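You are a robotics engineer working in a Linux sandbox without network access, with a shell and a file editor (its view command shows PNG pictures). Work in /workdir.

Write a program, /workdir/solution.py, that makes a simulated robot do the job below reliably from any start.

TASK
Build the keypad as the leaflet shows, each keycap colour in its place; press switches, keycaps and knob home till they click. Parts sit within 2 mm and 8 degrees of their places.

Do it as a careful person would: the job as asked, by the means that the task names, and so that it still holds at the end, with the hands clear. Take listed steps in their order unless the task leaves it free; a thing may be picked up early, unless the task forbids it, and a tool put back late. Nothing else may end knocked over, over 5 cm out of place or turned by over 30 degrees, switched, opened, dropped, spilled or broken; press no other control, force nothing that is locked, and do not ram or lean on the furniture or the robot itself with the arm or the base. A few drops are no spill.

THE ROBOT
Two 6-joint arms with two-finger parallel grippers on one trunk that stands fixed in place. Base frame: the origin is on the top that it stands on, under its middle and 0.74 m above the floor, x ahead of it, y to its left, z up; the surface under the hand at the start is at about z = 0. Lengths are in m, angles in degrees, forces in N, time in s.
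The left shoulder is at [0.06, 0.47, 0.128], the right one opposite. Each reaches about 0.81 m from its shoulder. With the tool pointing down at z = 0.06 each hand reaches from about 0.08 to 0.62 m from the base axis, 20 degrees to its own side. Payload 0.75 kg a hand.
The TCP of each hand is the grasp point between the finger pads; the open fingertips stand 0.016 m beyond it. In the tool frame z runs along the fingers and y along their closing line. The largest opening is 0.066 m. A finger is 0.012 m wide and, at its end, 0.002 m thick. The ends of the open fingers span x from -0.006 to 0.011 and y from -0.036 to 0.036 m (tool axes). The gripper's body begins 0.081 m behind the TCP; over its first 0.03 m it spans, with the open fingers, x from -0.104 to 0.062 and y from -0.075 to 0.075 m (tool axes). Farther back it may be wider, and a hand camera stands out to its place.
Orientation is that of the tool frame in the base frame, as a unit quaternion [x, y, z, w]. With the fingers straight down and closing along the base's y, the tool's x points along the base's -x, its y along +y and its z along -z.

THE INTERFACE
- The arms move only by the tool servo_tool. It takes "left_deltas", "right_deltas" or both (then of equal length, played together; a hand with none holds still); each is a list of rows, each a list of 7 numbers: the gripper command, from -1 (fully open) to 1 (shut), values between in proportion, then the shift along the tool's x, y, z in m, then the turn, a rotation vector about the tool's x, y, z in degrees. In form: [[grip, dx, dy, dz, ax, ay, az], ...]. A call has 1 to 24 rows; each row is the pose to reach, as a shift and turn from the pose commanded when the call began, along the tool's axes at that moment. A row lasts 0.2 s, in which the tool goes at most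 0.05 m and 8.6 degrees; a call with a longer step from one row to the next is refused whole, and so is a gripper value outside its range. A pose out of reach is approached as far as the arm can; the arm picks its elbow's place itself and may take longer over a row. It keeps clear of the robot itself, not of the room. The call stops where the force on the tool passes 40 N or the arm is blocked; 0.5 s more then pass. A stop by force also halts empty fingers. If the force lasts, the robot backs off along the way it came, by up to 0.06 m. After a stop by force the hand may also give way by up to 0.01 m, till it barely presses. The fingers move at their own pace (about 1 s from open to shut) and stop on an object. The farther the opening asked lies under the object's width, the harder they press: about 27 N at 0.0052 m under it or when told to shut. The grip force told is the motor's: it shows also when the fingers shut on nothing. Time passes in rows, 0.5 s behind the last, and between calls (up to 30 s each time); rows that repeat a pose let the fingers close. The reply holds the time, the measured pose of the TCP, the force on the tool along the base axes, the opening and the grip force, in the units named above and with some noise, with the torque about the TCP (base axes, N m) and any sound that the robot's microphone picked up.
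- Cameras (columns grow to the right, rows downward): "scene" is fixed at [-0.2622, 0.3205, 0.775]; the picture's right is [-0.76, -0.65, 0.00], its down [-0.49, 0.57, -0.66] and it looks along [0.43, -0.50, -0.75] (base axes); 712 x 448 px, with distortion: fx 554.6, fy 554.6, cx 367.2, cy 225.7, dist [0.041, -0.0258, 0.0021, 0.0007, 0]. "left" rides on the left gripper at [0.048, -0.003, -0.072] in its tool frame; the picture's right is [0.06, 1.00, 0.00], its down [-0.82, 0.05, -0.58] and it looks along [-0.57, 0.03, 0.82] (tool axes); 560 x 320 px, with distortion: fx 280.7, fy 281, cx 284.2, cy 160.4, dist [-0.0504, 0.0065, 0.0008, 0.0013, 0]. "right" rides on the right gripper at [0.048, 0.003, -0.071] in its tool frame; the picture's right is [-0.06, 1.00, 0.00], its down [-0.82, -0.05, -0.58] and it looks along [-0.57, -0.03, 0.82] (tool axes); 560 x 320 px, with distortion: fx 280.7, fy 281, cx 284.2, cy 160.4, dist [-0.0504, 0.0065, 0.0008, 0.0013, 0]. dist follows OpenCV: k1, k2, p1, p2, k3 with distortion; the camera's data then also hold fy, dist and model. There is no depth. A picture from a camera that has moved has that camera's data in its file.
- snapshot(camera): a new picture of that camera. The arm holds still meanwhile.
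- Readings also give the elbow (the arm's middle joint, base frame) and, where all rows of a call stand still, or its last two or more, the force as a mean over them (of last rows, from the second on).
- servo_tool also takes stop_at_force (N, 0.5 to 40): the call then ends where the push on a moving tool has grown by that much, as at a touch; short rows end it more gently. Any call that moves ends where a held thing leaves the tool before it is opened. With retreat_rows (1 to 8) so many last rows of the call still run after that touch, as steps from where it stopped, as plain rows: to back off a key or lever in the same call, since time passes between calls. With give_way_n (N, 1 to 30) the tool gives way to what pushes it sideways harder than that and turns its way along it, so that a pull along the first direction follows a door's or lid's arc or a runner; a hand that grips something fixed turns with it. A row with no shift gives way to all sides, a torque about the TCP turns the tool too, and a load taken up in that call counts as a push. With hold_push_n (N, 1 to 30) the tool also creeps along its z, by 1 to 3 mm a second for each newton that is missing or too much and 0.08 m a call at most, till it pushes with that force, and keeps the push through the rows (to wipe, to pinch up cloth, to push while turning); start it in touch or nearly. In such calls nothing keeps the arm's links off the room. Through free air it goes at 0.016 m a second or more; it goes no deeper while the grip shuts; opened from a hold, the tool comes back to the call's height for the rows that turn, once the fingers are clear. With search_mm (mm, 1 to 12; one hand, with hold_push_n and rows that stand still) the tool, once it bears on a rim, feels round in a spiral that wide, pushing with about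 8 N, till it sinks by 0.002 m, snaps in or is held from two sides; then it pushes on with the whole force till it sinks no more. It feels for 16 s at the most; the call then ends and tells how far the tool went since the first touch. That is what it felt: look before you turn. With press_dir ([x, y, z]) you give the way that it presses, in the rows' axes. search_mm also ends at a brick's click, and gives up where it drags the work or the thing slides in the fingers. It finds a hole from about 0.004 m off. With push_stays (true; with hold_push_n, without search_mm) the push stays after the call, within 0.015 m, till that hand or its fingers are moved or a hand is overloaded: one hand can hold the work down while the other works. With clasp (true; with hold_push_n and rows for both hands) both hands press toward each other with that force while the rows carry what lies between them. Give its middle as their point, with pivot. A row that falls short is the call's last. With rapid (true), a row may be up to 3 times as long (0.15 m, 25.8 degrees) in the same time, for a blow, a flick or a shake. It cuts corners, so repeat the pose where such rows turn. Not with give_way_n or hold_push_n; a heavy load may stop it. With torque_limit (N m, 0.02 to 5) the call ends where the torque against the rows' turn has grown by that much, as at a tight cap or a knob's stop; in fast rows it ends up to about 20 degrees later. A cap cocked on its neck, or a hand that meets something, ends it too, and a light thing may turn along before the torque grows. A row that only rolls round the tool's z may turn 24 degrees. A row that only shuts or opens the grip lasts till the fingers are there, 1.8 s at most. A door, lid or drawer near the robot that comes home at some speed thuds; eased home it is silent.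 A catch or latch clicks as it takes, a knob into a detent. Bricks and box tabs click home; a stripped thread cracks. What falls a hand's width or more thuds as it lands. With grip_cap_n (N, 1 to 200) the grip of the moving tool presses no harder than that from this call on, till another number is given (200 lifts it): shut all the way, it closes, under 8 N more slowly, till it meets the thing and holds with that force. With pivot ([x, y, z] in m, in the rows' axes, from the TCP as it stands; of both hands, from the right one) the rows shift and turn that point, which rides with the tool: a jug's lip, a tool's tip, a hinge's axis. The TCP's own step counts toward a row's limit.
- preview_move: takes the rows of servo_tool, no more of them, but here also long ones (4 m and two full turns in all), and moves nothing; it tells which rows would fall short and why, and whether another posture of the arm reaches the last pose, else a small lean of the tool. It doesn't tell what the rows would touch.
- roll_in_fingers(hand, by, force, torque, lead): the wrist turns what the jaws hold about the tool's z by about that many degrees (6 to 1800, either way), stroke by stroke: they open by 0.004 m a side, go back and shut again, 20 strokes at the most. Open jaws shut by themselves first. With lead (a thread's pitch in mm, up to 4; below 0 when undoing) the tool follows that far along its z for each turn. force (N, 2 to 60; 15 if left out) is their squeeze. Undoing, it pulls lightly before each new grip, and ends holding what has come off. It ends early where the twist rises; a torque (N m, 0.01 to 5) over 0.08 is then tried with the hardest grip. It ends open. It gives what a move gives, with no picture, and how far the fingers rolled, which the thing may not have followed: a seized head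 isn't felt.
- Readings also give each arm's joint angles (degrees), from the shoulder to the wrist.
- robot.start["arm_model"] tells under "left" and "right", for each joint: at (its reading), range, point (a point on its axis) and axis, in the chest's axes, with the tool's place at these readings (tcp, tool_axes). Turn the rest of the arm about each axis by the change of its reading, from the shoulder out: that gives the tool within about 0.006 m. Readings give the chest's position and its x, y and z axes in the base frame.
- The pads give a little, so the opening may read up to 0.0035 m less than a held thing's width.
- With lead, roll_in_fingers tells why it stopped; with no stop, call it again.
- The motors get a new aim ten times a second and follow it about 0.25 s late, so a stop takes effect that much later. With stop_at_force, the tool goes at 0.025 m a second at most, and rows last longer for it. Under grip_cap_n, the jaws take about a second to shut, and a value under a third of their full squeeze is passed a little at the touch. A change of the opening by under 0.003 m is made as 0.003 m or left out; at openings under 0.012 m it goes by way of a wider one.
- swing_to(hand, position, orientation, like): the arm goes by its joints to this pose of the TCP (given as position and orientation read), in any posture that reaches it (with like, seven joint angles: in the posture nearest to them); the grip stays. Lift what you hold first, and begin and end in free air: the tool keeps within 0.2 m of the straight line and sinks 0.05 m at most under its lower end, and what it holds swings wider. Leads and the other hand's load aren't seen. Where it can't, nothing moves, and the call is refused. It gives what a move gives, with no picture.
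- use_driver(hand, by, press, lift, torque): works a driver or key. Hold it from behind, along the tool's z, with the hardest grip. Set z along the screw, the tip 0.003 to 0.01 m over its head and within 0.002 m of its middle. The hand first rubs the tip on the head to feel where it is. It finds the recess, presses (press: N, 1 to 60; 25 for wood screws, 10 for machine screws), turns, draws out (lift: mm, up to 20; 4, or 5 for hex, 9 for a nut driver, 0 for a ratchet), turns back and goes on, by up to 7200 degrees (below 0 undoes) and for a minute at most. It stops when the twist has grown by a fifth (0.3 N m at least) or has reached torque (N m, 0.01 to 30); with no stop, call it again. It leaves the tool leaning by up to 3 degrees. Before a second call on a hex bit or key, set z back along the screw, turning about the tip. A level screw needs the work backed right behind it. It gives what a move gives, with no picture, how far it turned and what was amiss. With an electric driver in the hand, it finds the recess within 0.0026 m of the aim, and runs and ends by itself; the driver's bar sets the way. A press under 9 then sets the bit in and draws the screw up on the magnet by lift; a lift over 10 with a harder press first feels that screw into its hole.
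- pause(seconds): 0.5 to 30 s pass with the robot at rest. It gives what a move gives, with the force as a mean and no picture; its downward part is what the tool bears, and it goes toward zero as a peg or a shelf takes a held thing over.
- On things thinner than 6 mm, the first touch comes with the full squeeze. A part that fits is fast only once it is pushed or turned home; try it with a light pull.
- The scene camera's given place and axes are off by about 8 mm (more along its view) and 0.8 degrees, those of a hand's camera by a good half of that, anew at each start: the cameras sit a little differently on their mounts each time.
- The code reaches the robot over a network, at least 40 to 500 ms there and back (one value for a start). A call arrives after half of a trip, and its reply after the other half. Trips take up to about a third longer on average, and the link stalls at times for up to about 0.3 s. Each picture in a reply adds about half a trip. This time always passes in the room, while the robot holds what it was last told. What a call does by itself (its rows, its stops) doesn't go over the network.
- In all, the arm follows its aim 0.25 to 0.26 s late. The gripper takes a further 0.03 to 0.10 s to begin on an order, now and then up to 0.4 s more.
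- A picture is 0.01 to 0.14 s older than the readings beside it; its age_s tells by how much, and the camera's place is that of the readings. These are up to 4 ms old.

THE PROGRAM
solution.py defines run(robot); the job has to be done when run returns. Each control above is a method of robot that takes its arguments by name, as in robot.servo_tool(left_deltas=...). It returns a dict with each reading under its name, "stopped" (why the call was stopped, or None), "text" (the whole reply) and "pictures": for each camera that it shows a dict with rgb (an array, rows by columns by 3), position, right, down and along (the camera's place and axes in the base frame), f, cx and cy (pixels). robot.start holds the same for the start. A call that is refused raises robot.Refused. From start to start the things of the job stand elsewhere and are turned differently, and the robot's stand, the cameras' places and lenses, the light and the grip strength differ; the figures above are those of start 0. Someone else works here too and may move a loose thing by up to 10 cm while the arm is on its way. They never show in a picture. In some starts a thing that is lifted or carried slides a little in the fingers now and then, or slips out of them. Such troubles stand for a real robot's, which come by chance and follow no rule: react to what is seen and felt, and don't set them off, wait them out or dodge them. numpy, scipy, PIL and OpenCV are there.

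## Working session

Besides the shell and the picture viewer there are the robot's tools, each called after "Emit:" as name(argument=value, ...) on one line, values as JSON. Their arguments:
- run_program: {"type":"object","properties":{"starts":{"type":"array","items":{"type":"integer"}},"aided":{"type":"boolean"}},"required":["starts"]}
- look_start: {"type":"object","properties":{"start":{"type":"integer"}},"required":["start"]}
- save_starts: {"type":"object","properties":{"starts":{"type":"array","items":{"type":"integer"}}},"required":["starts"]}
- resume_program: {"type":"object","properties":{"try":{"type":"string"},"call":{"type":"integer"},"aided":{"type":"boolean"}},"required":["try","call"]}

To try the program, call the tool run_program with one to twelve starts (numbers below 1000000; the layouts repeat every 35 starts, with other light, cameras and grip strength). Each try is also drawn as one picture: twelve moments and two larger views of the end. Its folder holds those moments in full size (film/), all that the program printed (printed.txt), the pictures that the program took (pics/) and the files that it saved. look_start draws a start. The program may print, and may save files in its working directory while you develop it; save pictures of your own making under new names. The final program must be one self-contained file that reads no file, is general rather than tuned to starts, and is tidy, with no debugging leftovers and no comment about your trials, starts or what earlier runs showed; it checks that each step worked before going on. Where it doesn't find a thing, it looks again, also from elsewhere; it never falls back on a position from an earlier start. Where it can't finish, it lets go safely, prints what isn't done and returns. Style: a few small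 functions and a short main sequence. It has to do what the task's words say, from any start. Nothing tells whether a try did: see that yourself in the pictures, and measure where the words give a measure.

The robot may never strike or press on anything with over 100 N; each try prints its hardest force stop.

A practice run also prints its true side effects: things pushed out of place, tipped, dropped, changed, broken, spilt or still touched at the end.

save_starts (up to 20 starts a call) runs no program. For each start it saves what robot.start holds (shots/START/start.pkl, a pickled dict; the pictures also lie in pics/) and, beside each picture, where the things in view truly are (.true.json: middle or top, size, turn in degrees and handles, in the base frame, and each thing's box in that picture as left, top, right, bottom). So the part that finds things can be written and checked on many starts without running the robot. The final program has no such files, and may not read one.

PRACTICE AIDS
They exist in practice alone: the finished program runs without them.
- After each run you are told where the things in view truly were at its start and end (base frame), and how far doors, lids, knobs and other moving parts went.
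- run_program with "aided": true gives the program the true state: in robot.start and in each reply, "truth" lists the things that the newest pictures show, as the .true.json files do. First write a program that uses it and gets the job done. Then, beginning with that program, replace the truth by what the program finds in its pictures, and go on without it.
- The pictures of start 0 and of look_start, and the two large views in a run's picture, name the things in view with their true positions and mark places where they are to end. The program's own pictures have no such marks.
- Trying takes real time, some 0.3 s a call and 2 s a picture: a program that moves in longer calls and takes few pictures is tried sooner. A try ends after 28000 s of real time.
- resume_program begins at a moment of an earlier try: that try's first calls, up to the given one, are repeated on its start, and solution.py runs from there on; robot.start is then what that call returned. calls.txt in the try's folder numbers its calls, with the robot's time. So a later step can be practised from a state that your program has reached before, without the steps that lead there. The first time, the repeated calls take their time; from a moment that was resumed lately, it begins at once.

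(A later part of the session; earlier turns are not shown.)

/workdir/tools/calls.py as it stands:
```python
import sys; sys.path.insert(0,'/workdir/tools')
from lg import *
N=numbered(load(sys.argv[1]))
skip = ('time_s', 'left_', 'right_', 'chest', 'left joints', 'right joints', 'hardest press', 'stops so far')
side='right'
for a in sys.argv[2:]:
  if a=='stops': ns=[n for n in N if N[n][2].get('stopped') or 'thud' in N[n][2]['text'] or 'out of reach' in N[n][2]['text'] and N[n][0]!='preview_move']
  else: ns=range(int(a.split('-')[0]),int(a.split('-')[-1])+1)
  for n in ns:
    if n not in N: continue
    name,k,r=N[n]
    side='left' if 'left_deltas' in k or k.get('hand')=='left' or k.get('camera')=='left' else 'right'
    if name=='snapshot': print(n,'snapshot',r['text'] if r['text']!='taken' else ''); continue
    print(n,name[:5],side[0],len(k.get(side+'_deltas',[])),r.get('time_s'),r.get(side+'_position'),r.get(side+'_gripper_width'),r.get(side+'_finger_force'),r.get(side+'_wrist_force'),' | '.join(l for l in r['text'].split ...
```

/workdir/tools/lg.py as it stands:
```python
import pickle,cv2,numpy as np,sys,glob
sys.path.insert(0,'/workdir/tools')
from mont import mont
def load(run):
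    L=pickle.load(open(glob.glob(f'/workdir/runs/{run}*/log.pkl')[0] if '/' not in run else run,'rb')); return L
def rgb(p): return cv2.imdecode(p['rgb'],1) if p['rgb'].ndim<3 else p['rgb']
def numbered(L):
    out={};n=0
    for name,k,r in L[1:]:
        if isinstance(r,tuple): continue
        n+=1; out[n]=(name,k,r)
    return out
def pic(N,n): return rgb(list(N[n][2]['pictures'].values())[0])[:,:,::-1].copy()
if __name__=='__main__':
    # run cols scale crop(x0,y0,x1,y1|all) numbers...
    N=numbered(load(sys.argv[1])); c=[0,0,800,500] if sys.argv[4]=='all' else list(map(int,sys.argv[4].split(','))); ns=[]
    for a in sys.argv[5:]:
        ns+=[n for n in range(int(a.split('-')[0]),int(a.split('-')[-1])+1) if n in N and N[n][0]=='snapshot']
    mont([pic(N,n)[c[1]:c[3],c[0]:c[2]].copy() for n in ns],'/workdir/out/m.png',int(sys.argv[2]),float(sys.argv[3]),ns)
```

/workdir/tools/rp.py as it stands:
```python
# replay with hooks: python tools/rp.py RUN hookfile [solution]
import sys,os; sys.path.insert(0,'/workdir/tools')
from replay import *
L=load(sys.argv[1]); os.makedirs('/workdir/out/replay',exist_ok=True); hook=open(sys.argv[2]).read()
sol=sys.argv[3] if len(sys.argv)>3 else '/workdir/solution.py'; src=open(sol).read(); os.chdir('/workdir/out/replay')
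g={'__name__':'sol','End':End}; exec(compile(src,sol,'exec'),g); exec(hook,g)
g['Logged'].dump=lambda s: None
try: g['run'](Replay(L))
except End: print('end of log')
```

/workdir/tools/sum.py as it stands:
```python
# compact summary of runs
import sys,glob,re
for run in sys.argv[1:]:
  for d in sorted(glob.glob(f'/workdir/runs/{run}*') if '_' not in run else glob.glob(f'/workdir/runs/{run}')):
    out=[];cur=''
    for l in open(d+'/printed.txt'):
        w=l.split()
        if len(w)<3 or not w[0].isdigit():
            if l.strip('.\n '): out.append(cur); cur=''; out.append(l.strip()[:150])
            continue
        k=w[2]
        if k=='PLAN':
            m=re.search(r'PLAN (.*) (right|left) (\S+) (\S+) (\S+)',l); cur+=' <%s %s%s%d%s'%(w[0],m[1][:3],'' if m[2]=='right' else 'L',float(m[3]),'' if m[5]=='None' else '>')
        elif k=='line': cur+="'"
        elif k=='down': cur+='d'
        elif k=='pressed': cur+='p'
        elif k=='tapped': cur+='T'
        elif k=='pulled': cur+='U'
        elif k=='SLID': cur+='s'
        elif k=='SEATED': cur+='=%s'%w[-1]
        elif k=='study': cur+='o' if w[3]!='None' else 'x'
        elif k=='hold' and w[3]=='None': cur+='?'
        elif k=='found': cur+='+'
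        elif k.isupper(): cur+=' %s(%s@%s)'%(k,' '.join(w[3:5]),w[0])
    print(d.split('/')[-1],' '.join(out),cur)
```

```bash
cd /workdir && cat src/70_job*; echo ------; cat tools/dev.py tools/common.py tools/skip.py tools/drop2.py
```

```text
# ---------------------------------------------------------------- planning

# A grip is an arm and its tool's pose in the frame of the part.
Grip = namedtuple("Grip", "arm tool")
Choice = namedtuple("Choice", "cost turn skew play")
Plan = namedtuple("Plan", "part grip take rest seat")
ROOMY, SNUG = 11, 5.5
AWKWARD = 1.5
TILTS = np.array([0, -8, 8, -15, 15, -22, 22, -29, 29, -35, 36, 43]) * DEG
SKEWS = np.array([-34, -25, -13, 13, 25, 34]) * DEG
RESTS = sorted(((x, y) for x in np.arange(0.19, 0.4, 0.04) for y in np.arange(-0.3, 0.11, 0.04)),
               key=lambda xy: np.hypot(xy[0] - 0.28, xy[1] + 0.12))


def grasp(kind, tilt):
    return tips_at((0, 0, (kind.grip + max(0, 5.5 * abs(np.sin(tilt)) - 1.5)) * MM), 0.0, tilt)


def tilt_of(tool):
    return np.arctan2(tool[0, 2], -tool[2, 2])


def opening(kind, play, skew=0.0):
    return (kind.width * (np.cos(skew) + abs(np.sin(skew))) + play) * MM


class Planner:
    def __init__(self, bench):
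        self.bench, self.room = bench, bench.room
        self.failures = []

    def choose(self, grip, kind, place, but=None, skews=(0.0,), play=ROOMY, force=0):
        """The easiest turn about the vertical for holding a part at a place; a skew takes it across its corners."""
        boxes, tilt = [box for box in self.bench.boxes(but) if distance_between(box[0], place) < 0.22], tilt_of(grip.tool)

        def pose_for(turn, skew):
            return grip.arm, place @ flat(0, 0, turn + skew) @ grip.tool, opening(kind, play, skew)

        choices = sorted(Choice(self.room.strain(*pose_for(turn, skew), boxes) + 2 * tilt ** 2 + max(0, tilt) + 3 * skew ** 2, turn, skew, play)
                         for turn in np.arange(kind.turns) * 2 * np.pi / kind.turns for skew in skews)
        possible = (choice for choice in choices[:5] if choice.cost < np.inf and self.room.allows(*pose_for(choice.turn, choice.skew), force))
        return next(possible, Choice(np.inf, 0.0, 0.0, play))

    def choose_seat(self, grip, kind, xy):
        """Likewise for a socket; where nothing else will do, the fingers go into the gap between two seated parts."""
        place = self.bench.case.place() @ in_case(xy, min(kind.home + 3, kind.entered))
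        extra = 1.5 * sum(arm is grip.arm and abs(tilt_of(tool) - tilt_of(grip.tool)) < 5 * DEG for arm, tool in self.failures)
        choice = self.choose(grip, kind, place, play=SNUG, force=20)
        if choice.cost == np.inf:
            choice, extra = self.choose(grip, kind, place, play=1.5, force=20), extra + 2
        return choice._replace(cost=choice.cost + extra)

    def takes(self, parts, grips, skews):
        """Ways to get one of these parts into a hand, by their grips: cost, part and choice."""
        ways = [[(self.choose(grip, part.kind, part.place(), part, skews), part) for part in parts] for grip in grips]
        return [min(((choice.cost + 0.3 / part.trust + 0.4 * (grip.arm is not self.bench.arm), part, choice) for choice, part in way),
                    key=lambda take: take[0]) for grip, way in zip(grips, ways)]

    def rests(self, kind):
        """Free places on the table."""
        for x, y in RESTS:
            if all(np.max(np.abs(apply(inverse(place), (x, y, 0))) - size) > 0.028 for place, size in self.bench.boxes()):
                yield from (flat(x, y, yaw * DEG) for yaw in (0, 45)[:1 + (kind is not KNOB)])

    def rest_for(self, part):
        """The first free place on which the held part can be put down."""
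        grip = Grip(part.holder, inverse(part.place()))
        for rest in self.rests(part.kind):
            if self.choose(grip, part.kind, rest).cost < np.inf:
                return rest
        raise Stuck("there is no room for the " + part.name)

    def worst_seat(self, case, limit=np.inf):
        """The strain at the most awkward socket that is left, with the case at this place; it stops counting at a limit."""
        boxes, worst = self.bench.boxes(case=case)[:2 + len(self.bench.seated)], 0
        for name, xy in STEPS[len(self.bench.seated):]:
            kind = kind_of(name)
            worst = max(worst, min(
                self.room.strain(arm, case @ in_case(xy, kind.entered, turn) @ grasp(kind, tilt), opening(kind, SNUG), boxes) + tilt ** 2
                for arm, tilt, turn in product(self.bench.arms, TILTS, np.arange(kind.turns) * 2 * np.pi / kind.turns)))
            boxes.append((case @ in_case(xy, kind.home), half_size(kind)))
            if worst > limit:
                break
        return worst

    def free_way(self, places):
        """Whether the case can slide through these places without nearing a loose part, the mast or an arm's base."""
        things = [(part.place()[:3, 3], 0.025) for part in self.bench.parts] + [(arm.shoulder, 0.1) for arm in self.bench.arms]
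        for point, berth in [*things, (np.zeros(3), 0.06)]:
            gaps = [np.linalg.norm((np.abs(apply(inverse(place), point)[:2]) - (0.066, 0.039)).clip(0)) for place in places]
            if min(gaps) < min(berth, gaps[0] - MM):
                return False
        return True

    def plan_slide(self):
        """How to slide the case a little, so that all sockets can be reached: the part to hold it by, the grip, and its way."""
        start, ways = self.bench.case.place(), []
        for step, turn in product([np.zeros(3), *circle(80, 0, corners=16) * MM], np.array([0, -12, 12, -24, 24]) * DEG):
            way = [pose(share * step) @ start @ flat(0, 0, share * turn) for share in np.linspace(0, 1, 5)]
            if self.free_way(way):
                ways.append((self.worst_seat(way[-1], AWKWARD), way))
        for _, way in sorted((way for way in ways if way[0] < AWKWARD), key=lambda way: way[0]):
            for (part, xy), arm, tilt, turn in product(self.bench.seated, self.bench.arms, TILTS, np.arange(4) * np.pi / 2):
                tool, width = in_case(xy, part.kind.home + 1.5, turn) @ grasp(part.kind, tilt), opening(part.kind, SNUG)
                if all(self.room.strain(arm, case @ tool, width, self.bench.boxes(part, case)) < AWKWARD
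                       and self.room.allows(arm, case @ tool, width, 0) for case in way):
                    note("SLIDE", part.name, arm.side, tilt / DEG, _, start, way[-1])
                    return part, Grip(arm, tool), way
        return None

    def plan_rescue(self, part):
        """How to take a fallen part so that it can be tipped nearest to upright: grip, choice and the angle to tip it by."""
        for skews, shifts, play in (((0.0,), (0,), ROOMY), ((0.0, *SKEWS), (0, -3, 3), ROOMY), ((0.0, *SKEWS), (0, -3, 3), 3)):
            ways = []
            for arm, tilt, turn, shift in product(self.bench.arms, TILTS, np.arange(4) * np.pi / 2, shifts):
                grip = Grip(arm, pose((shift * MM, 0, 0)) @ grasp(part.kind, tilt))
                choice = self.choose(grip, part.kind._replace(turns=1), part.place() @ flat(0, 0, turn), part, skews, play)
                leans = np.array([np.arccos(about_y(tilt - end)[2] @ about_z(-turn) @ part.stance[:, 2] * 0.9999) for end in TILTS])
                costs = choice.cost + 8 * (leans - 15 * DEG).clip(0) + TILTS ** 2 + 0.2 * abs(shift) + (arm is not self.bench.arm)
                ways.append((costs.min(), grip, choice._replace(turn=turn), tilt - TILTS[costs.argmin()]))
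            cost, grip, choice, angle = min(ways, key=lambda way: way[0])
            if cost < np.inf:
                note("RESCUE", part.name, grip.arm.side, tilt_of(grip.tool) / DEG, cost, choice, angle / DEG)
                return grip, choice, angle
        raise Lost(part)

    def plan(self, parts, xy, straight=True):
        """Which part to take and how, and where to rest it for another grip if it can't go straight in."""
        kind, held = parts[0].kind, self.bench.held()
        grips = [Grip(arm, grasp(kind, tilt)) for arm in self.bench.arms for tilt in TILTS]
        if held:
            takes = [(np.inf, None, None)] * len(grips) + [(0.0, held, None)]
            grips.append(Grip(held.holder, inverse(held.place())))
        else:
            takes = self.takes(parts, grips, (0.0,))
            if min(take[0] for take in takes) == np.inf and kind is not KNOB:
                takes, straight = self.takes(parts, grips, SKEWS), False
        taking = np.array([take[0] for take in takes])
        if taking.min() == np.inf:
            raise Lost(parts[0])
        seats = [self.choose_seat(grip, kind, xy) for grip in grips]
        seating = np.array([seat.cost for seat in seats])
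        costs, best_rest, least = taking + (seating if straight else np.inf), None, taking.min() + seating.min()
        for rest in self.rests(kind):
            if costs.min() <= least + 2.5:
                break
            resting = np.array([self.choose(grip, kind, rest).cost for grip in grips])
            by_rest = taking + resting + (resting + seating)[:2 * len(TILTS)].min() + 1.5
            least += 0.1
            if by_rest.min() < costs.min():
                costs, best_rest = by_rest, rest
        if costs.min() == np.inf:
            raise Stuck("the place of the " + parts[0].name + " is out of reach")
        grip, (_, part, choice) = grips[costs.argmin()], takes[costs.argmin()]
        note("PLAN", part.name, grip.arm.side, tilt_of(grip.tool) / DEG, costs.min(), best_rest, choice and choice.skew / DEG)
        return Plan(part, grip, choice, best_rest, seats[costs.argmin()])


# ---------------------------------------------------------------- the job

HOVER = 47 * MM
MISHAPS = (Blocked, Slipped, Lost, Stuck)


class Job:
    def __init__(self, robot):
        self.bench = Bench(robot)
        self.room, self.case, self.planner = self.bench.room, self.bench.case, Planner(self.bench)
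        self.last_seen, self.known, self.slides_left = np.array([0.25, -0.15]), 1, 2

    def line_up(self, arm, goal, within, weights=(1, 1, 0)):
        """Comes down to goal(0) until the fingertips land that near to it; gives how much too high they are."""
        lead = np.zeros(3)
        for attempt in range(6):
            if not (arm.move(pose(lead) @ goal(5.5 * MM), 0.004) and arm.move(pose(lead) @ goal(0), 0.0015)):
                raise Blocked()
            miss = apply(arm.tool(), TIPS) - apply(goal(0), TIPS)
            note("line", miss / MM)
            if np.linalg.norm(miss * weights) < within * (1 + 0.15 * attempt):
                break
            lead -= 0.2 * miss * weights
        return miss[2]

    def pick(self, part, grip, choice):
        bench, arm, width = self.bench, grip.arm, opening(part.kind, choice.play, choice.skew)

        def goal(height):
            return raised(part.place() @ flat(0, 0, choice.turn + choice.skew) @ grip.tool, height + 0.6 * MM)

        self.last_seen = part.place()[:2, 3]
        bench.use(arm)
        arm.set_opening(width + 0.008)
        self.room.travel(arm, lifted(goal(0), 0.05))
        if part.recognised(bench.look()):
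            arm.set_opening(width)
            arm.move(goal(0.02))
        elif part.recognised(bench.look_from_above(part.place()[:2, 3], 0.15, 24 * DEG, heading(arm.tool()) + 2)):
            arm.set_opening(width)
            self.room.travel(arm, goal(0.02))
        else:
            raise Lost(part)
        part.recognised(bench.look())
        self.line_up(arm, goal, 1.5 * MM, (1, 1, 1))
        arm.shut(GENTLE)
        note("grasp", inverse(goal(-0.6 * MM)) @ arm.tool(), arm.width * 1000)
        self.take_up(part, grip, choice.skew)
        arm.move(raised(arm.tool(), 0.02))
        self.bench.look()

    def take_up(self, part, grip, skew=0.0):
        """From now on the part rides with the fingers, which have shut on it and turned it square to themselves."""
        hold = inverse(grip.tool)
        hold[[0, 2], 3] = (inverse(grip.arm.tool()) @ part.place())[[0, 2], 3]
        part.put(hold @ flat(0, 0, -skew / 2), part.TAKEN + spread(2, 0, 0, 17) * abs(skew) / SKEWS[-1], grip.arm)

    def let_go(self, part, place, play):
        arm = part.holder
        arm.relax()
        arm.open_to(opening(part.kind, play))
        part.put(place, spread(2, 0.2, 0.1, 4))
        self.last_seen = place[:2, 3]
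        arm.move(raised(arm.tool(), 0.028))

    def put_down(self, part, rest):
        arm = part.holder
        place = rest @ flat(0, 0, self.planner.choose(Grip(arm, inverse(part.place())), part.kind, rest).turn)
        self.room.travel(arm, raised(place @ inverse(part.place()), 0.03))
        self.bench.look()
        arm.move(raised(place @ inverse(part.place()), 0.006))
        arm.lower((arm.tool() @ part.place())[2, 3])
        note("rest", arm.tool() @ part.place(), arm.force)
        self.let_go(part, levelled(arm.tool() @ part.place()), ROOMY)

    def insert(self, part, socket):
        """Sets the held part into its socket and presses it as far as the grip allows; tells whether it went in."""
        arm, kind, clicks, aim = part.holder, part.kind, part.holder.clicks, np.zeros(2)

        def goal(height):
            return socket(kind.mouth + 2.5) @ pose((*aim, height)) @ inverse(part.place())

        def foot():
            """In mm, how far off the middle and how high the part's foot is, and whether it is seen to stand upright."""
            self.bench.look_at_case()
            place = inverse(socket(0)) @ arm.tool() @ part.place()
            return place[:2, 3] / MM, place[2, 3] / MM, part.hold_known and place[2, 2] > np.cos(7 * DEG)

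        self.room.travel(arm, goal(HOVER - (kind.mouth + 2.5) * MM))
        foot()
        arm.squeeze = FIRM
        for _ in range(5):
            if self.room.margin(arm, goal(0), arm.width, berth=0) < -0.004:
                break
            arm.move(goal(5.5 * MM), 0.006)
            foot()
            arm.lower(self.line_up(arm, goal, kind.within * MM) + (kind.mouth + 2.5 - kind.entered) * MM)
            miss, depth, upright = foot()
            note("down", np.r_[miss, depth], arm.force, arm.clicks - clicks, upright)
            entered = upright and depth < kind.entered and np.hypot(*miss) < 2.5
            if arm.clicks == clicks and (entered or upright and np.hypot(*miss) < kind.within + 0.3):
                arm.press((depth - kind.home) * MM)
                miss, depth, upright = foot()
                note("pressed", arm.clicks - clicks, np.r_[miss, depth], upright)
            if arm.clicks > clicks or entered or upright and (depth < kind.entered + 0.2 or kind is CAP and np.hypot(*miss) < 0.6):
                return True
            arm.relax()
            aim = 0.5 * aim - 0.35 * np.clip(miss, -1, 1) * MM
        arm.move(lifted(arm.tool(), CRUISE))
        return False

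    def tap(self, part, grip, socket):
        """Presses a part home with the tips of the shut fingers."""
        arm, clicks, tilt = grip.arm, grip.arm.clicks, tilt_of(grip.tool)

        def goal(height):
            above = socket(part.kind.home + part.kind.top + 3.5) @ tips_at((0, 0, height), 0.0, tilt)
            return above @ pose((-np.sign(tilt + 0.1) * 2.5 * MM, 0, 0))

        self.bench.look_at_case()
        arm.open_to(0)
        arm.lower(self.line_up(arm, goal, 1 * MM) + 2.5 * MM)
        if arm.clicks == clicks:
            arm.press(way=0.01)
        note("tapped", arm.clicks - clicks, inverse(goal(-2.5 * MM)) @ arm.tool())
        arm.relax()
        arm.move(raised(arm.tool(), 0.02))
        arm.open_to(opening(part.kind, SNUG))

    def comes_away(self, part, grip, socket):
        """Tries a part with a light pull: the fingers slide off one that is fast, and lift one that is not."""
        arm = grip.arm
        part.put(socket(part.kind.home + 0.5), spread(1, 1.5, 2, 3))
        if not part.observe(self.bench.look_at_case(), 0.55):
            raise Lost(part)
        self.line_up(arm, lambda height: raised(socket(part.kind.home + 1) @ grip.tool, height), 1.2 * MM, (1, 1, 1))
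        arm.shut(LIGHT)
        gripped = arm.width
        self.take_up(part, grip)
        with suppress(Slipped):
            arm.move(raised(arm.tool(), 0.02), 0.002)
        note("pulled", gripped * 1000, arm.width * 1000, arm.upset)
        if gripped < (part.kind.width - 4) * MM:
            raise Lost(part)
        return not arm.upset and arm.width > gripped - 2 * MM

    def seat(self, part, xy, turn):
        """Puts the held part in and sees to it that it has clicked home; tells whether that worked."""
        arm, clicks = part.holder, part.holder.clicks

        def socket(height):
            return self.case.place() @ in_case(xy, height, turn)

        if not self.insert(part, socket):
            return False
        grip = Grip(arm, grasp(part.kind, tilt_of(inverse(socket(0)) @ arm.tool())))
        self.let_go(part, socket(part.kind.home), SNUG)
        if arm.clicks == clicks:
            self.tap(part, grip, socket)
        if arm.clicks == clicks:
            if self.comes_away(part, grip, socket):
                return False
            arm.open_to(opening(part.kind, SNUG))
        self.bench.add_seated(part, xy)
        note("SEATED", part.name, arm.clicks - clicks)
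        return True

    def rescue(self, part):
        """Carries a fallen part to a free place and tips it toward upright; there it has to be found anew."""
        grip, choice, angle = self.planner.plan_rescue(part)
        self.pick(part, grip, choice)
        part.tip(choice.turn, angle)
        self.put_down(part, self.planner.rest_for(part))
        self.bench.parts.remove(part)

    def slide_case(self, part, grip, way):
        """Holds the case by a part that has clicked home, and slides it over the table."""
        bench, arm, width = self.bench, grip.arm, opening(part.kind, SNUG)

        def goal(height):
            return raised(self.case.place() @ grip.tool, height)

        bench.use(arm)
        arm.set_opening(width)
        self.room.travel(arm, goal(0.03))
        bench.look_at_case()
        arm.move(goal(0.015))
        bench.look_at_case()
        self.line_up(arm, goal, 1.2 * MM, (1, 1, 1))
        arm.shut(FIRM)
        self.slides_left, bench.case_known = self.slides_left - 1, False
        with suppress(Slipped):
            arm.follow([arm.joints_for(case @ grip.tool) for case in way[1:]], 0.003)
        note("slid", arm.tool() @ inverse(grip.tool), arm.force, arm.width)
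        arm.relax()
        arm.open_to(width)
        arm.move(raised(arm.tool(), 0.028))

    def attempt(self, name, xy, straight):
        """Finds and takes a part, then seats it or rests it for another grip; tells whether it is seated."""
        bench = self.bench
        bench.arm.squeeze = GENTLE
        bench.search_case()
        if not bench.held():
            if self.slides_left and bench.seated and self.planner.worst_seat(self.case.place()) > AWKWARD:
                if slide := self.planner.plan_slide():
                    self.slide_case(*slide)
                    return False
            bench.search_parts(name, self.known, self.last_seen)
            self.known = len(bench.candidates(name))
        if not bench.held() and bench.arm.width > 0.04:
            bench.arm.open_to(0.03)
        if isinstance(bench.candidates(name)[0], Fallen):
            self.rescue(bench.candidates(name)[0])
            return False
        plan = self.planner.plan(bench.candidates(name), xy, straight)
        if not plan.part.holder:
            self.pick(plan.part, plan.grip, plan.take)
        if plan.rest is not None:
            self.put_down(plan.part, plan.rest)
            return False
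        self.planner.failures.append(plan.grip)
        return self.seat(plan.part, xy, plan.seat.turn)

    def fit_part(self, name, xy):
        """One step of the leaflet, begun anew wherever something is not as expected."""
        bench, straight = self.bench, True
        self.planner.failures.clear()
        bench.dismissed.clear()
        self.known = max(1, len(bench.candidates(name)))
        for _ in range(14):
            try:
                if self.attempt(name, xy, straight):
                    return
                straight = not bench.held()
            except Lost as lost:
                note("LOST", getattr(lost.thing, "name", "case"))
                bench.forget(lost.thing)
                straight = True
            except Slipped:
                note("SLIPPED", bench.held() and bench.held().name, bench.arm.tool())
                self.last_seen, straight = bench.arm.tool()[:2, 3], True
                if bench.held():
                    bench.forget(bench.held())
            except Blocked:
                note("BLOCKED")
        raise Stuck("the " + name + " would not go in")

    def withdraw(self):
        """Puts down whatever is still in the hand, and takes the hand clear of the bench."""
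        part = self.bench.held()
        if part:
            with suppress(*MISHAPS):
                self.put_down(part, self.planner.rest_for(part))
        with suppress(*MISHAPS):
            self.bench.park(self.bench.arm)


def run(robot):
    job, done = Job(robot), 0
    try:
        job.bench.survey()
        for name, xy in STEPS:
            job.fit_part(name, xy)
            done += 1
    except (*MISHAPS, robot.Refused) as reason:
        print("Stopped:", repr(reason), "- not done:", ", ".join(name for name, _ in STEPS[done:]))
    job.withdraw()
------


# ================================================================ development harness
import pickle, time
np.set_printoptions(suppress=True, linewidth=200, precision=2)
class Logged:
    def __init__(s, robot):
        s._r = robot; s.start = robot.start; s.Refused = robot.Refused; s.log = [('start', {}, robot.start)]; s.truth = {}; s.now = 0; s.n = 0
    def __getattr__(s, name):
        def call(**k):
            try: r = getattr(s._r, name)(**k)
            except s.Refused as e:
                s.log.append((name, k, ('refused', str(e)))); raise
            s.n += 1; s.now = r.get('time_s', s.now)
            c = dict(r); c['pictures'] = {n: dict(p, rgb=cv2.imencode('.png', p['rgb'])[1]) for n, p in r.get('pictures', {}).items()}
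            s.log.append((name, k, c)); s.last = r
            return r
        return call
    def dump(s): pickle.dump(s.log, open('log.pkl', 'wb'))
def extra(reply):
    skip = ('time_s', 'left_', 'right_', 'chest', 'left joints', 'right joints', 'hardest press', 'stops so far')
    return ' | '.join(l for l in reply['text'].split('\n') if l and not l.startswith(skip))
def show(m): return '%s rpy %s' % ((m[:3, 3] * 1e3).round(2), Rotation.from_matrix(m[:3, :3]).as_euler('xyz', degrees=True).round(2))
def overlay(shot, items, name=None, s=2):
    im = cv2.resize(shot.image[:, :, ::-1].astype(np.uint8), None, fx=s, fy=s, interpolation=cv2.INTER_CUBIC)
    for c in cv2.findContours(cv2.resize(shot.clear, None, fx=s, fy=s, interpolation=cv2.INTER_NEAREST), cv2.RETR_LIST, cv2.CHAIN_APPROX_NONE)[0]: cv2.polylines(im, [c], True, (255, 0, 255), 1)
    for shape, view in items:
        p, n, seen = shot.trace(shape, view); seen &= shot.shows(p)
        for u in p[seen]: cv2.circle(im, tuple(np.round(((u + .5) * s - .5) * 16).astype(int).tolist()), 12, (0, 255, 0), -1, cv2.LINE_AA, 4)
    if name: cv2.imwrite(name, im)
    return im
ROBOT = None
def note(*items):
    def f(a):
        if isinstance(a, np.ndarray) and a.shape == (4, 4): return show(a)
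        if isinstance(a, (float, np.floating)): return '%.2f' % a
        return str(a)
    print('%4d %6.1f' % (ROBOT.n, ROBOT.now), *map(f, items))
_run = run
def run(robot):
    global ROBOT
    ROBOT = robot = Logged(robot)
    try: _run(robot)
    finally: robot.dump(); print('.' * 2600)
def run(robot):
    job, missing = Job(robot), []
    job.bench.survey()
    for name, xy in STEPS:
        if xy in missing: continue
        try: job.fit_part(name, xy)
        except Stuck as reason:
            note("STUCK", reason); missing.append(xy)
            if job.bench.held(): job.withdraw()
    job.withdraw()
DROP = dict(armed=False, job=None, rng=None)
_send, _travel, _best = Arm.send, Room.travel, Stances.best
def send(self, commands):
    part = DROP['job'].bench.held()
    if DROP['armed'] == 2 and part and not isinstance(part, Fallen) and len(commands) > 6:
        DROP['armed'] = False
        k = int(DROP['rng'].integers(2, min(len(commands) - 3, 20))); rows = self.rows(commands[:k + 3])
        for r in rows[k - 1:]: r[0] = 0.0
        self.read(self.robot.servo_tool(**{self.side + '_deltas': rows}, grip_cap_n=200))
        self.command, self.upset, self.grip = self.q, True, 0.0
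        note('DROP', part.name, k, len(commands)); raise Slipped()
    return _send(self, commands)
def travel(self, arm, goal, height=CRUISE):
    if DROP['armed']: DROP['armed'] = 2
    try: return _travel(self, arm, goal, height)
    finally: DROP['armed'] = bool(DROP['armed'])
def best(self, shots, point):
    r = _best(self, shots, point); T = [t for t in ROBOT.last.get('truth', []) if np.linalg.norm(np.array(t['centre'][:2]) - r[1][:2, 3]) < .03]
    note('truth', [(t['name'], t['centre'], t.get('tilt')) for t in T]); return r
Arm.send, Room.travel, Stances.best = send, travel, best
def run(robot):
    job, missing = Job(robot), []; DROP['job'] = job; DROP['rng'] = np.random.default_rng(int(abs(robot.start['left_position'][0]) * 1e4))
    job.bench.survey()
    for i, (name, xy) in enumerate(STEPS):
        if xy in missing: continue
        DROP['armed'] = i in (1, 3, 4, 6, 8, 10, 11, 12)
        try: job.fit_part(name, xy)
        except Stuck as reason:
            note("STUCK", reason); missing.append(xy)
            if job.bench.held(): job.withdraw()
    job.withdraw()
```

```bash
cd /workdir && ls runs/ runs/034 && cat tools/sum.py tools/calls.py tools/lg.py tools/rp.py && python tools/sum.py 034
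```

```text
runs/:
002_start1
004_start1
005_start1
006_start2
007_start2
008_start0
009_start11
009_start3
010_start10
010_start4
011_start10
011_start11
011_start26
011_start34
012_start11
012_start34
013_start11
013_start34
014_start10
014_start11
014_start34
015_start10
015_start11
015_start34
016_start25
016_start26
016_start32
016_start34
017_start1
017_start2
017_start3
017_start5
018_start2
018_start24
019_start2
020_start0
020_start22
020_start29
020_start3
020_start5
020_start7
021_start5
022_start5
023_start0
023_start12
023_start13
023_start14
023_start5
023_start6
023_start8
023_start9
024_start14
025_start14
026_start5
027_start13
027_start17
027_start26
027_start29
027_start6
027_start8
028_start29
029_start29
030_start15
030_start16
030_start18
030_start19
030_start23
030_start8
031_start1
031_start10
031_start24
031_start4
032_start20
032_start21
032_start27
032_start28
033_start29
034_start19
034_start23
034_start29
034_start30
034_start31
034_start33ls: cannot access 'runs/034': No such file or directory
```

```bash
cd /workdir && cat tools/sum.py tools/calls.py tools/lg.py tools/rp.py && python tools/sum.py 034
```

```text
# compact summary of runs
import sys,glob,re
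for run in sys.argv[1:]:
  for d in sorted(glob.glob(f'/workdir/runs/{run}*') if '_' not in run else glob.glob(f'/workdir/runs/{run}')):
    out=[];cur=''
    for l in open(d+'/printed.txt'):
        w=l.split()
        if len(w)<3 or not w[0].isdigit():
            if l.strip('.\n '): out.append(cur); cur=''; out.append(l.strip()[:150])
            continue
        k=w[2]
        if k=='PLAN':
            m=re.search(r'PLAN (.*) (right|left) (\S+) (\S+) (\S+)',l); cur+=' <%s %s%s%d%s'%(w[0],m[1][:3],'' if m[2]=='right' else 'L',float(m[3]),'' if m[5]=='None' else '>')
        elif k=='line': cur+="'"
        elif k=='down': cur+='d'
        elif k=='pressed': cur+='p'
        elif k=='tapped': cur+='T'
        elif k=='pulled': cur+='U'
        elif k=='SLID': cur+='s'
        elif k=='SEATED': cur+='=%s'%w[-1]
        elif k=='study': cur+='o' if w[3]!='None' else 'x'
        elif k=='hold' and w[3]=='None': cur+='?'
        elif k=='found': cur+='+'
        elif k.isupper(): cur+=' %s(%s@%s)'%(k,' '.join(w[3:5]),w[0])
    print(d.split('/')[-1],' '.join(out),cur)
import sys; sys.path.insert(0,'/workdir/tools')
from lg import *
N=numbered(load(sys.argv[1]))
skip = ('time_s', 'left_', 'right_', 'chest', 'left joints', 'right joints', 'hardest press', 'stops so far')
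side='right'
for a in sys.argv[2:]:
  if a=='stops': ns=[n for n in N if N[n][2].get('stopped') or 'thud' in N[n][2]['text'] or 'out of reach' in N[n][2]['text'] and N[n][0]!='preview_move']
  else: ns=range(int(a.split('-')[0]),int(a.split('-')[-1])+1)
  for n in ns:
    if n not in N: continue
    name,k,r=N[n]
    side='left' if 'left_deltas' in k or k.get('hand')=='left' or k.get('camera')=='left' else 'right'
    if name=='snapshot': print(n,'snapshot',r['text'] if r['text']!='taken' else ''); continue
    print(n,name[:5],side[0],len(k.get(side+'_deltas',[])),r.get('time_s'),r.get(side+'_position'),r.get(side+'_gripper_width'),r.get(side+'_finger_force'),r.get(side+'_wrist_force'),' | '.join(l for l in r['text'].split('\n') if l and not l.startswith(skip))[:260])
import pickle,cv2,numpy as np,sys,glob
sys.path.insert(0,'/workdir/tools')
from mont import mont
def load(run):
    L=pickle.load(open(glob.glob(f'/workdir/runs/{run}*/log.pkl')[0] if '/' not in run else run,'rb')); return L
def rgb(p): return cv2.imdecode(p['rgb'],1) if p['rgb'].ndim<3 else p['rgb']
def numbered(L):
    out={};n=0
    for name,k,r in L[1:]:
        if isinstance(r,tuple): continue
        n+=1; out[n]=(name,k,r)
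    return out
def pic(N,n): return rgb(list(N[n][2]['pictures'].values())[0])[:,:,::-1].copy()
if __name__=='__main__':
    # run cols scale crop(x0,y0,x1,y1|all) numbers...
    N=numbered(load(sys.argv[1])); c=[0,0,800,500] if sys.argv[4]=='all' else list(map(int,sys.argv[4].split(','))); ns=[]
    for a in sys.argv[5:]:
        ns+=[n for n in range(int(a.split('-')[0]),int(a.split('-')[-1])+1) if n in N and N[n][0]=='snapshot']
    mont([pic(N,n)[c[1]:c[3],c[0]:c[2]].copy() for n in ns],'/workdir/out/m.png',int(sys.argv[2]),float(sys.argv[3]),ns)
# replay with hooks: python tools/rp.py RUN hookfile [solution]
import sys,os; sys.path.insert(0,'/workdir/tools')
from replay import *
L=load(sys.argv[1]); os.makedirs('/workdir/out/replay',exist_ok=True); hook=open(sys.argv[2]).read()
sol=sys.argv[3] if len(sys.argv)>3 else '/workdir/solution.py'; src=open(sol).read(); os.chdir('/workdir/out/replay')
g={'__name__':'sol','End':End}; exec(compile(src,sol,'exec'),g); exec(hook,g)
g['Logged'].dump=lambda s: None
try: g['run'](Replay(L))
except End: print('end of log')
034_start19  oooo++++++++++++++ <66 swi0''d''dp=1 <101 swi0''''dp=1 <131 swi-8''dp=1 <157 swi-8'''''''d=1 <190 swi0''''dp=1 <221 swi-22''''''dp=1 <257 red0''dp=1 <283 yel0'''dp=1 <312 gre0'''dp=1 <340 blu-8''''dp=1 <371 whi0''dp=1 <398 pur0''dp=1 <424 kno0'''sd'sd'sd <462 kno35> <471 kno-8'''''dp=1
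034_start23  xxxxxxxxxxxxxxxxxxxxxxxxxxxxxxxxxxxxxxxxxxxxxxxxooo+++++++++++++ <115 swi0''dp=1 <141 swi0''d=1 <164 swi0'''dp=1 <194 swi-8''dp=1 <220 swi0' SLIPPED(switch [@233) RESCUE(switch right@248)'+ <271 swi-8''dp=1 <297 swi-22''dp=1 <325 red0''dp=1 <351 yel0''d=1 <374 gre-15'''dp=1 <410 blu-22''dp=1 <437 whi0''d=1 <460 pur0''dp=1 <486 kno0'''dp=1
034_start29  oooo+++++++++++++ <62 swi-29''''d''dp=1 SLIDE(switch right@104)'ooo <138 swi-15''dp'T=1 <188 swi-22''''dp=1 <218 swi-22''dp=1 <244 swi-29''dp=1 <270 swiL-15>xxxxxxxxxxxxxxxxxxxxxxxxx LOST(case@283)ooo <326 swiL-15> LOST(switch@333)+ <337 swi-29 LOST(switch@353)+ <364 swiL-15> LOST(switch@373)+ <377 swi-29 LOST(switch@393) RESCUE(switch left@414)' LOST(switch@428) RESCUE(switch left@448)'++++ <471 swi-15 LOST(switch@486)+ <490 swi-15' <505 swi-14> <513 swi-29'' <530 swi-28> <538 swi-35'''''''dp'T=1 <587 red-8''dp=1 <613 yel-15''dp=1 <647 gre-22''dp=1 <674 blu-22''dp=1 <701 whi-29''dp=1 <727 pur-35''dp=1 <757 kno-29''dsp'T=1
034_start30  oooo+++++++++++++ <71 swi0'''dp=1 <100 swi0' SLIPPED(switch [@113) RESCUE(switch right@157)' RESCUE(switch right@189)'+ <220 swi-8'''dp=1 <251 swi0''''d=1 <292 swi-8''dp=1 <329 swi-15'''''''dp'T=1 <389 swi-35''''''dp=1 <425 red0' SLIPPED(red keycap@443) RESCUE(red keycap@500)xxxxxxxxxxxxxxxxxxxxxxxxx LOST(case@514)ooo RESCUE(red keycap@526)''+ RESCUE(red keycap@560)' LOST(red keycap@571)++ <581 red-8'' LOST(red keycap@597)+ <606 red-8'''' LOST(red keycap@623)+ <633 red-8' SLIPPED(red keycap@643)+ <654 red-8'''''' LOST(red keycap@676)+ <689 red-8''''''s LOST(case@713)ooo <725 red-30> <734 red-15' LOST(red keycap@745)+ <749 red-15'' BLOCKED(@760) <760 red-15 LOST(red keycap@768) RESCUE(red keycap@800) BLOCKED(@806) STUCK(the red@806) <806 yel0''''''''dp=1 <848 gre0''dp=1 <886 blu-8'''dp=1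 <926 whi0'''''dp=1 <971 pur0'''dp=1 <1002 kno0''dp=1
034_start31  oooo++++++++++++ <67 swi0'''''dp=1 <99 swi0'''dp=1 <127 swi-8'''dp=1 <157 swiL-8ooooo LOST(switch@194)+ <198 swiL-8'''dp=1 <227 swiL-8'' SLIPPED(switch [270.35@246)+ <281 swiL-22'''''''sd <327 swiL-37> <343 swi0''''' BLOCKED(@374) <374 swi0 BLOCKED(@383) <383 swi0> <393 swi-8''' SLIPPED(switch [@410) RESCUE(switch right@432)'++ <456 swi8''''''dp=1 <492 swi0''dp=1 <518 red0''dp=1 <545 yel0''dp=1 <572 gre0''d'dp=1 <605 blu0''dp=1 <631 whi0'''d'dp=1 <666 pur0''dp=1 <694 kno0''dsp'T=1
034_start33  oooo+++++++++++++ <65 swi-8'''''dp=1 <97 swi0''dp=1 <125 swi0'''dp=1 <155 swi-8'''''''dp'dp'dp'''''dp'dp <253 swi-8> <262 swi0'''dp=1 <291 swi0'''' SLIPPED(None [360.24@306) <306 swi0''''dp=1 <338 swi29''d''dp=1 <374 red-8''dp=1 <408 yel0''dp=1 <440 gre0''dp=1 <467 blu0''dp=1 <494 whi0''dp=1 <520 pur0'''''dp=1 <553 kno0''dp=1
```

```bash
cd /workdir && grep -v '^\.\.\.' runs/034_start30/printed.txt | awk '$1>=415 && $1<=560' | cut -c1-220 | head -90; python tools/calls.py 034_start30 432-446 | cut -c1-400
```

```text
 415  567.6 line [ 0.32 -0.1   0.49]
 417  570.2 hold 0.95 [ 1.29 -0.05  1.03] rpy [ 0.   -0.27 -0.07] 14.50
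 417  570.2 case 0.78 166 [ 0.06 -0.19  0.24]
 417  570.2 down [-0.24 -0.1  14.09] [2.8 2.1 5.6] 0 True
 418  572.3   push 8 [ 1.   0.5 21.8] True
 420  573.1 hold 0.95 [ 1.27 -0.03  1.  ] rpy [ 0.   -0.26 -0.12] 14.50
 420  573.1 case 0.79 168 [ 0.02  0.17 -0.02]
 420  573.1 pressed 1 [-0.2  -0.01 13.64] True
 423  577.6 SEATED switch 1
 425  577.6 PLAN red keycap right 0.00 0.47 None 0.00
 428  581.9 confirm 0.94 [0.99 0.18 0.83] red keycap
 430  583.8 confirm 0.96 [-0.25  0.06  0.41] red keycap
 432  588.1 line [-0.01  0.3   0.15]
 434  590.6 grasp [-0.76 -0.39 -0.6 ] rpy [-0.04 -0.09  0.08] 16.40
 436  592.0 hold 0.98 [ 0.47 -0.03 -0.01] rpy [ 0.04  0.21 -0.24] 16.40
 439  595.8 hold 0.95 [ 0.52 -0.03 -0.08] rpy [ 0.07  0.64 -0.32] 16.40
 439  595.8 case 0.87 318 [-0.71  0.07  0.34]
 441  597.8 hold 0.98 [ 0.54 -0.02 -0.16] rpy [ 0.09  0.96 -0.39] 15.70
 441  597.8 case 0.90 302 [-0.11 -0.06  0.29]
 443  601.8 SLIPPED red keycap [ 133.43 -281.39   50.35] rpy [-179.61    0.89 -116.75]
 448  607.9 hints []
 451  613.9 hints []
 461  623.4 hints []
 464  626.9 hints []
 467  630.3 hints []
 470  635.0 hints []
 474  642.7 hints []
 477  646.2 hints []
 480  650.3 hints []
 483  654.1 hints []
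 486  659.6 hints []
 496  669.3 hints [(np.float64(1.33), array([252.95, 206.58,   7.  ]))]
 499  669.3 stance red keycap 1.24 [260.05 213.24   0.  ] rpy [0. 0. 0.] 0.00
 500  675.0 RESCUE red keycap left 0.00 1.03 Choice(cost=np.float64(0.03277554709508742), turn=np.float64(4.71238898038469), skew=0.0, play=11) 0.00
 514  686.1 study None None [-0. -0. -0. -0. -0. -0. -0. -0. -0.]
 514  686.1 study None None [-0. -0. -0. -0. -0. -0. -0. -0. -0.]
 514  686.1 study None None [-0. -0. -0. -0. -0. -0. -0. -0. -0.]
 514  686.1 study None None [-0. -0. -0. -0. -0. -0. -0. -0. -0.]
 514  686.1 study None None [-0. -0. -0. -0. -0. -0. -0. -0. -0.]
 514  686.1 study None None [-0. -0. -0. -0. -0. -0. -0. -0. -0.]
 514  686.1 study None None [-0. -0. -0. -0. -0. -0. -0. -0. -0.]
 514  686.1 study None None [-0. -0. -0. -0. -0. -0. -0. -0. -0.]
 514  686.1 study None None [-0. -0. -0. -0. -0. -0. -0. -0. -0.]
 514  686.1 study None None [-0. -0. -0. -0. -0. -0. -0. -0. -0.]
 514  686.1 study None None [-0. -0. -0. -0. -0. -0. -0. -0. -0.]
 514  686.1 study None None [-0. -0. -0. -0. -0. -0. -0. -0. -0.]
 514  686.1 study None None [-0. -0. -0. -0. -0. -0. -0. -0. -0.]
 514  686.1 study None None [-0. -0. -0. -0. -0. -0. -0. -0. -0.]
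 514  686.1 study None None [-0. -0. -0. -0. -0. -0. -0. -0. -0.]
 514  686.1 study None None [-0. -0. -0. -0. -0. -0. -0. -0. -0.]
 514  686.1 study None None [-0. -0. -0. -0. -0. -0. -0. -0. -0.]
 514  686.1 study None None [-0. -0. -0. -0. -0. -0. -0. -0. -0.]
 514  686.1 study None None [-0. -0. -0. -0. -0. -0. -0. -0. -0.]
 514  686.1 study None None [-0. -0. -0. -0. -0. -0. -0. -0. -0.]
 514  686.1 study None None [-0. -0. -0. -0. -0. -0. -0. -0. -0.]
 514  686.1 study None None [-0. -0. -0. -0. -0. -0. -0. -0. -0.]
 514  686.1 study None None [-0. -0. -0. -0. -0. -0. -0. -0. -0.]
 514  686.1 study None None [-0. -0. -0. -0. -0. -0. -0. -0. -0.]
 514  686.1 study None None [-0. -0. -0. -0. -0. -0. -0. -0. -0.]
 514  686.1 LOST case
 515  686.1 spot case 0 None
 516  686.1 spot case 0 None
 517  686.1 spot case 0 None
 518  686.1 spot case 0 None
 522  696.3 spot case 170 [ 160.41 -321.95    0.  ] rpy [  0.     0.   -30.25]
 525  696.3 study 0.75 163 [ 0.01  0.31  0.04 -0.29 -0.86 -0.04  0.37  0.01 -0.08]
 525  696.3 study 0.74 160 [ 0.01  0.32  0.04 -0.27 -0.91 -0.    0.39  0.01 -0.08]
 525  696.3 study 0.78 169 [ 0.01  0.33  0.04 -0.27 -0.92  0.01  0.39  0.01 -0.09]
 526  703.2 RESCUE red keycap left 0.00 0.04 Choice(cost=np.float64(0.03508681567257966), turn=np.float64(4.71238898038469), skew=0.0, play=11) 0.00
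 529  708.1 confirm fallen 0.66 [13.67 -0.76  3.8 ]
 531  710.1 confirm fallen 0.76 [0.26 0.95 4.64]
 533  714.4 line [-1.07  0.8  -1.08]
 535  717.7 line [0.65 0.37 1.14]
 537  720.6 grasp [ 0.98  1.43 -1.81] rpy [-0.11 -0.02  0.18] 12.60
 544  731.2 rest [270.09 -61.13   1.28] rpy [  0.21  -0.6  -89.99] [ 3.2 -6.5  8.8]
 550  740.5 found blue keycap 0.40 [ 237.15 -215.39]
 550  740.5 hints [(np.float64(2.1), array([272.32, -72.08,   7.  ]))]
 559  754.5 stance red keycap 1.29 [275.6  -75.18   6.  ] rpy [0. 0. 0.] 0.00
 560  759.1 RESCUE red keycap left -8.00 0.31 Choice(cost=np.float64(0.3081032064330723), turn=np.float64(1.5707963267948966), skew=0.0, play=11) -8.00
432 servo r 7 588.1 [0.2725, -0.1628, 0.0207] 0.0295 0.2 [-0.1, 0.8, 4.8] 
433 servo r 1 589.0 [0.2726, -0.164, 0.0203] 0.0295 0.1 [-3.1, -2.1, -2.9] 
434 servo r 1 590.6 [0.2734, -0.1633, 0.0205] 0.0164 7.0 [3.2, 4.4, 0.8] 
435 servo r 4 592.0 [0.2727, -0.1653, 0.0412] 0.0164 6.9 [0.8, 1.1, -9.2] 
436 snapshot 
437 previ r 13 None None None None None every row is in reach
438 servo r 13 595.8 [0.1361, -0.2787, 0.0653] 0.0164 6.0 [-0.1, 1.2, 4.2] 
439 snapshot 
440 servo r 4 597.8 [0.1372, -0.2779, 0.0578] 0.0157 32.0 [-0.8, -0.2, 6.3] 
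441 snapshot 
442 servo r 3 599.6 [0.1364, -0.2781, 0.0576] 0.0157 31.5 [4.3, 9.9, -0.8] 
443 servo r 7 601.8 [0.1374, -0.2805, 0.0515] 0.0 25.7 [1.1, 0.9, 3.2] heard: snap | stopped in row 7 (right hand): the held thing left the tool; the commanded pose is now the measured one
444 servo r 3 603.5 [0.1363, -0.2789, 0.0615] 0.0656 0.1 [0.0, 2.1, -9.5] 
445 swing r 0 604.4 [0.1499, -0.2677, 0.0747] 0.0656 0.0 [-4.5, -6.1, -2.4] 
446 previ r 13 None None None None None every row is in reach
```

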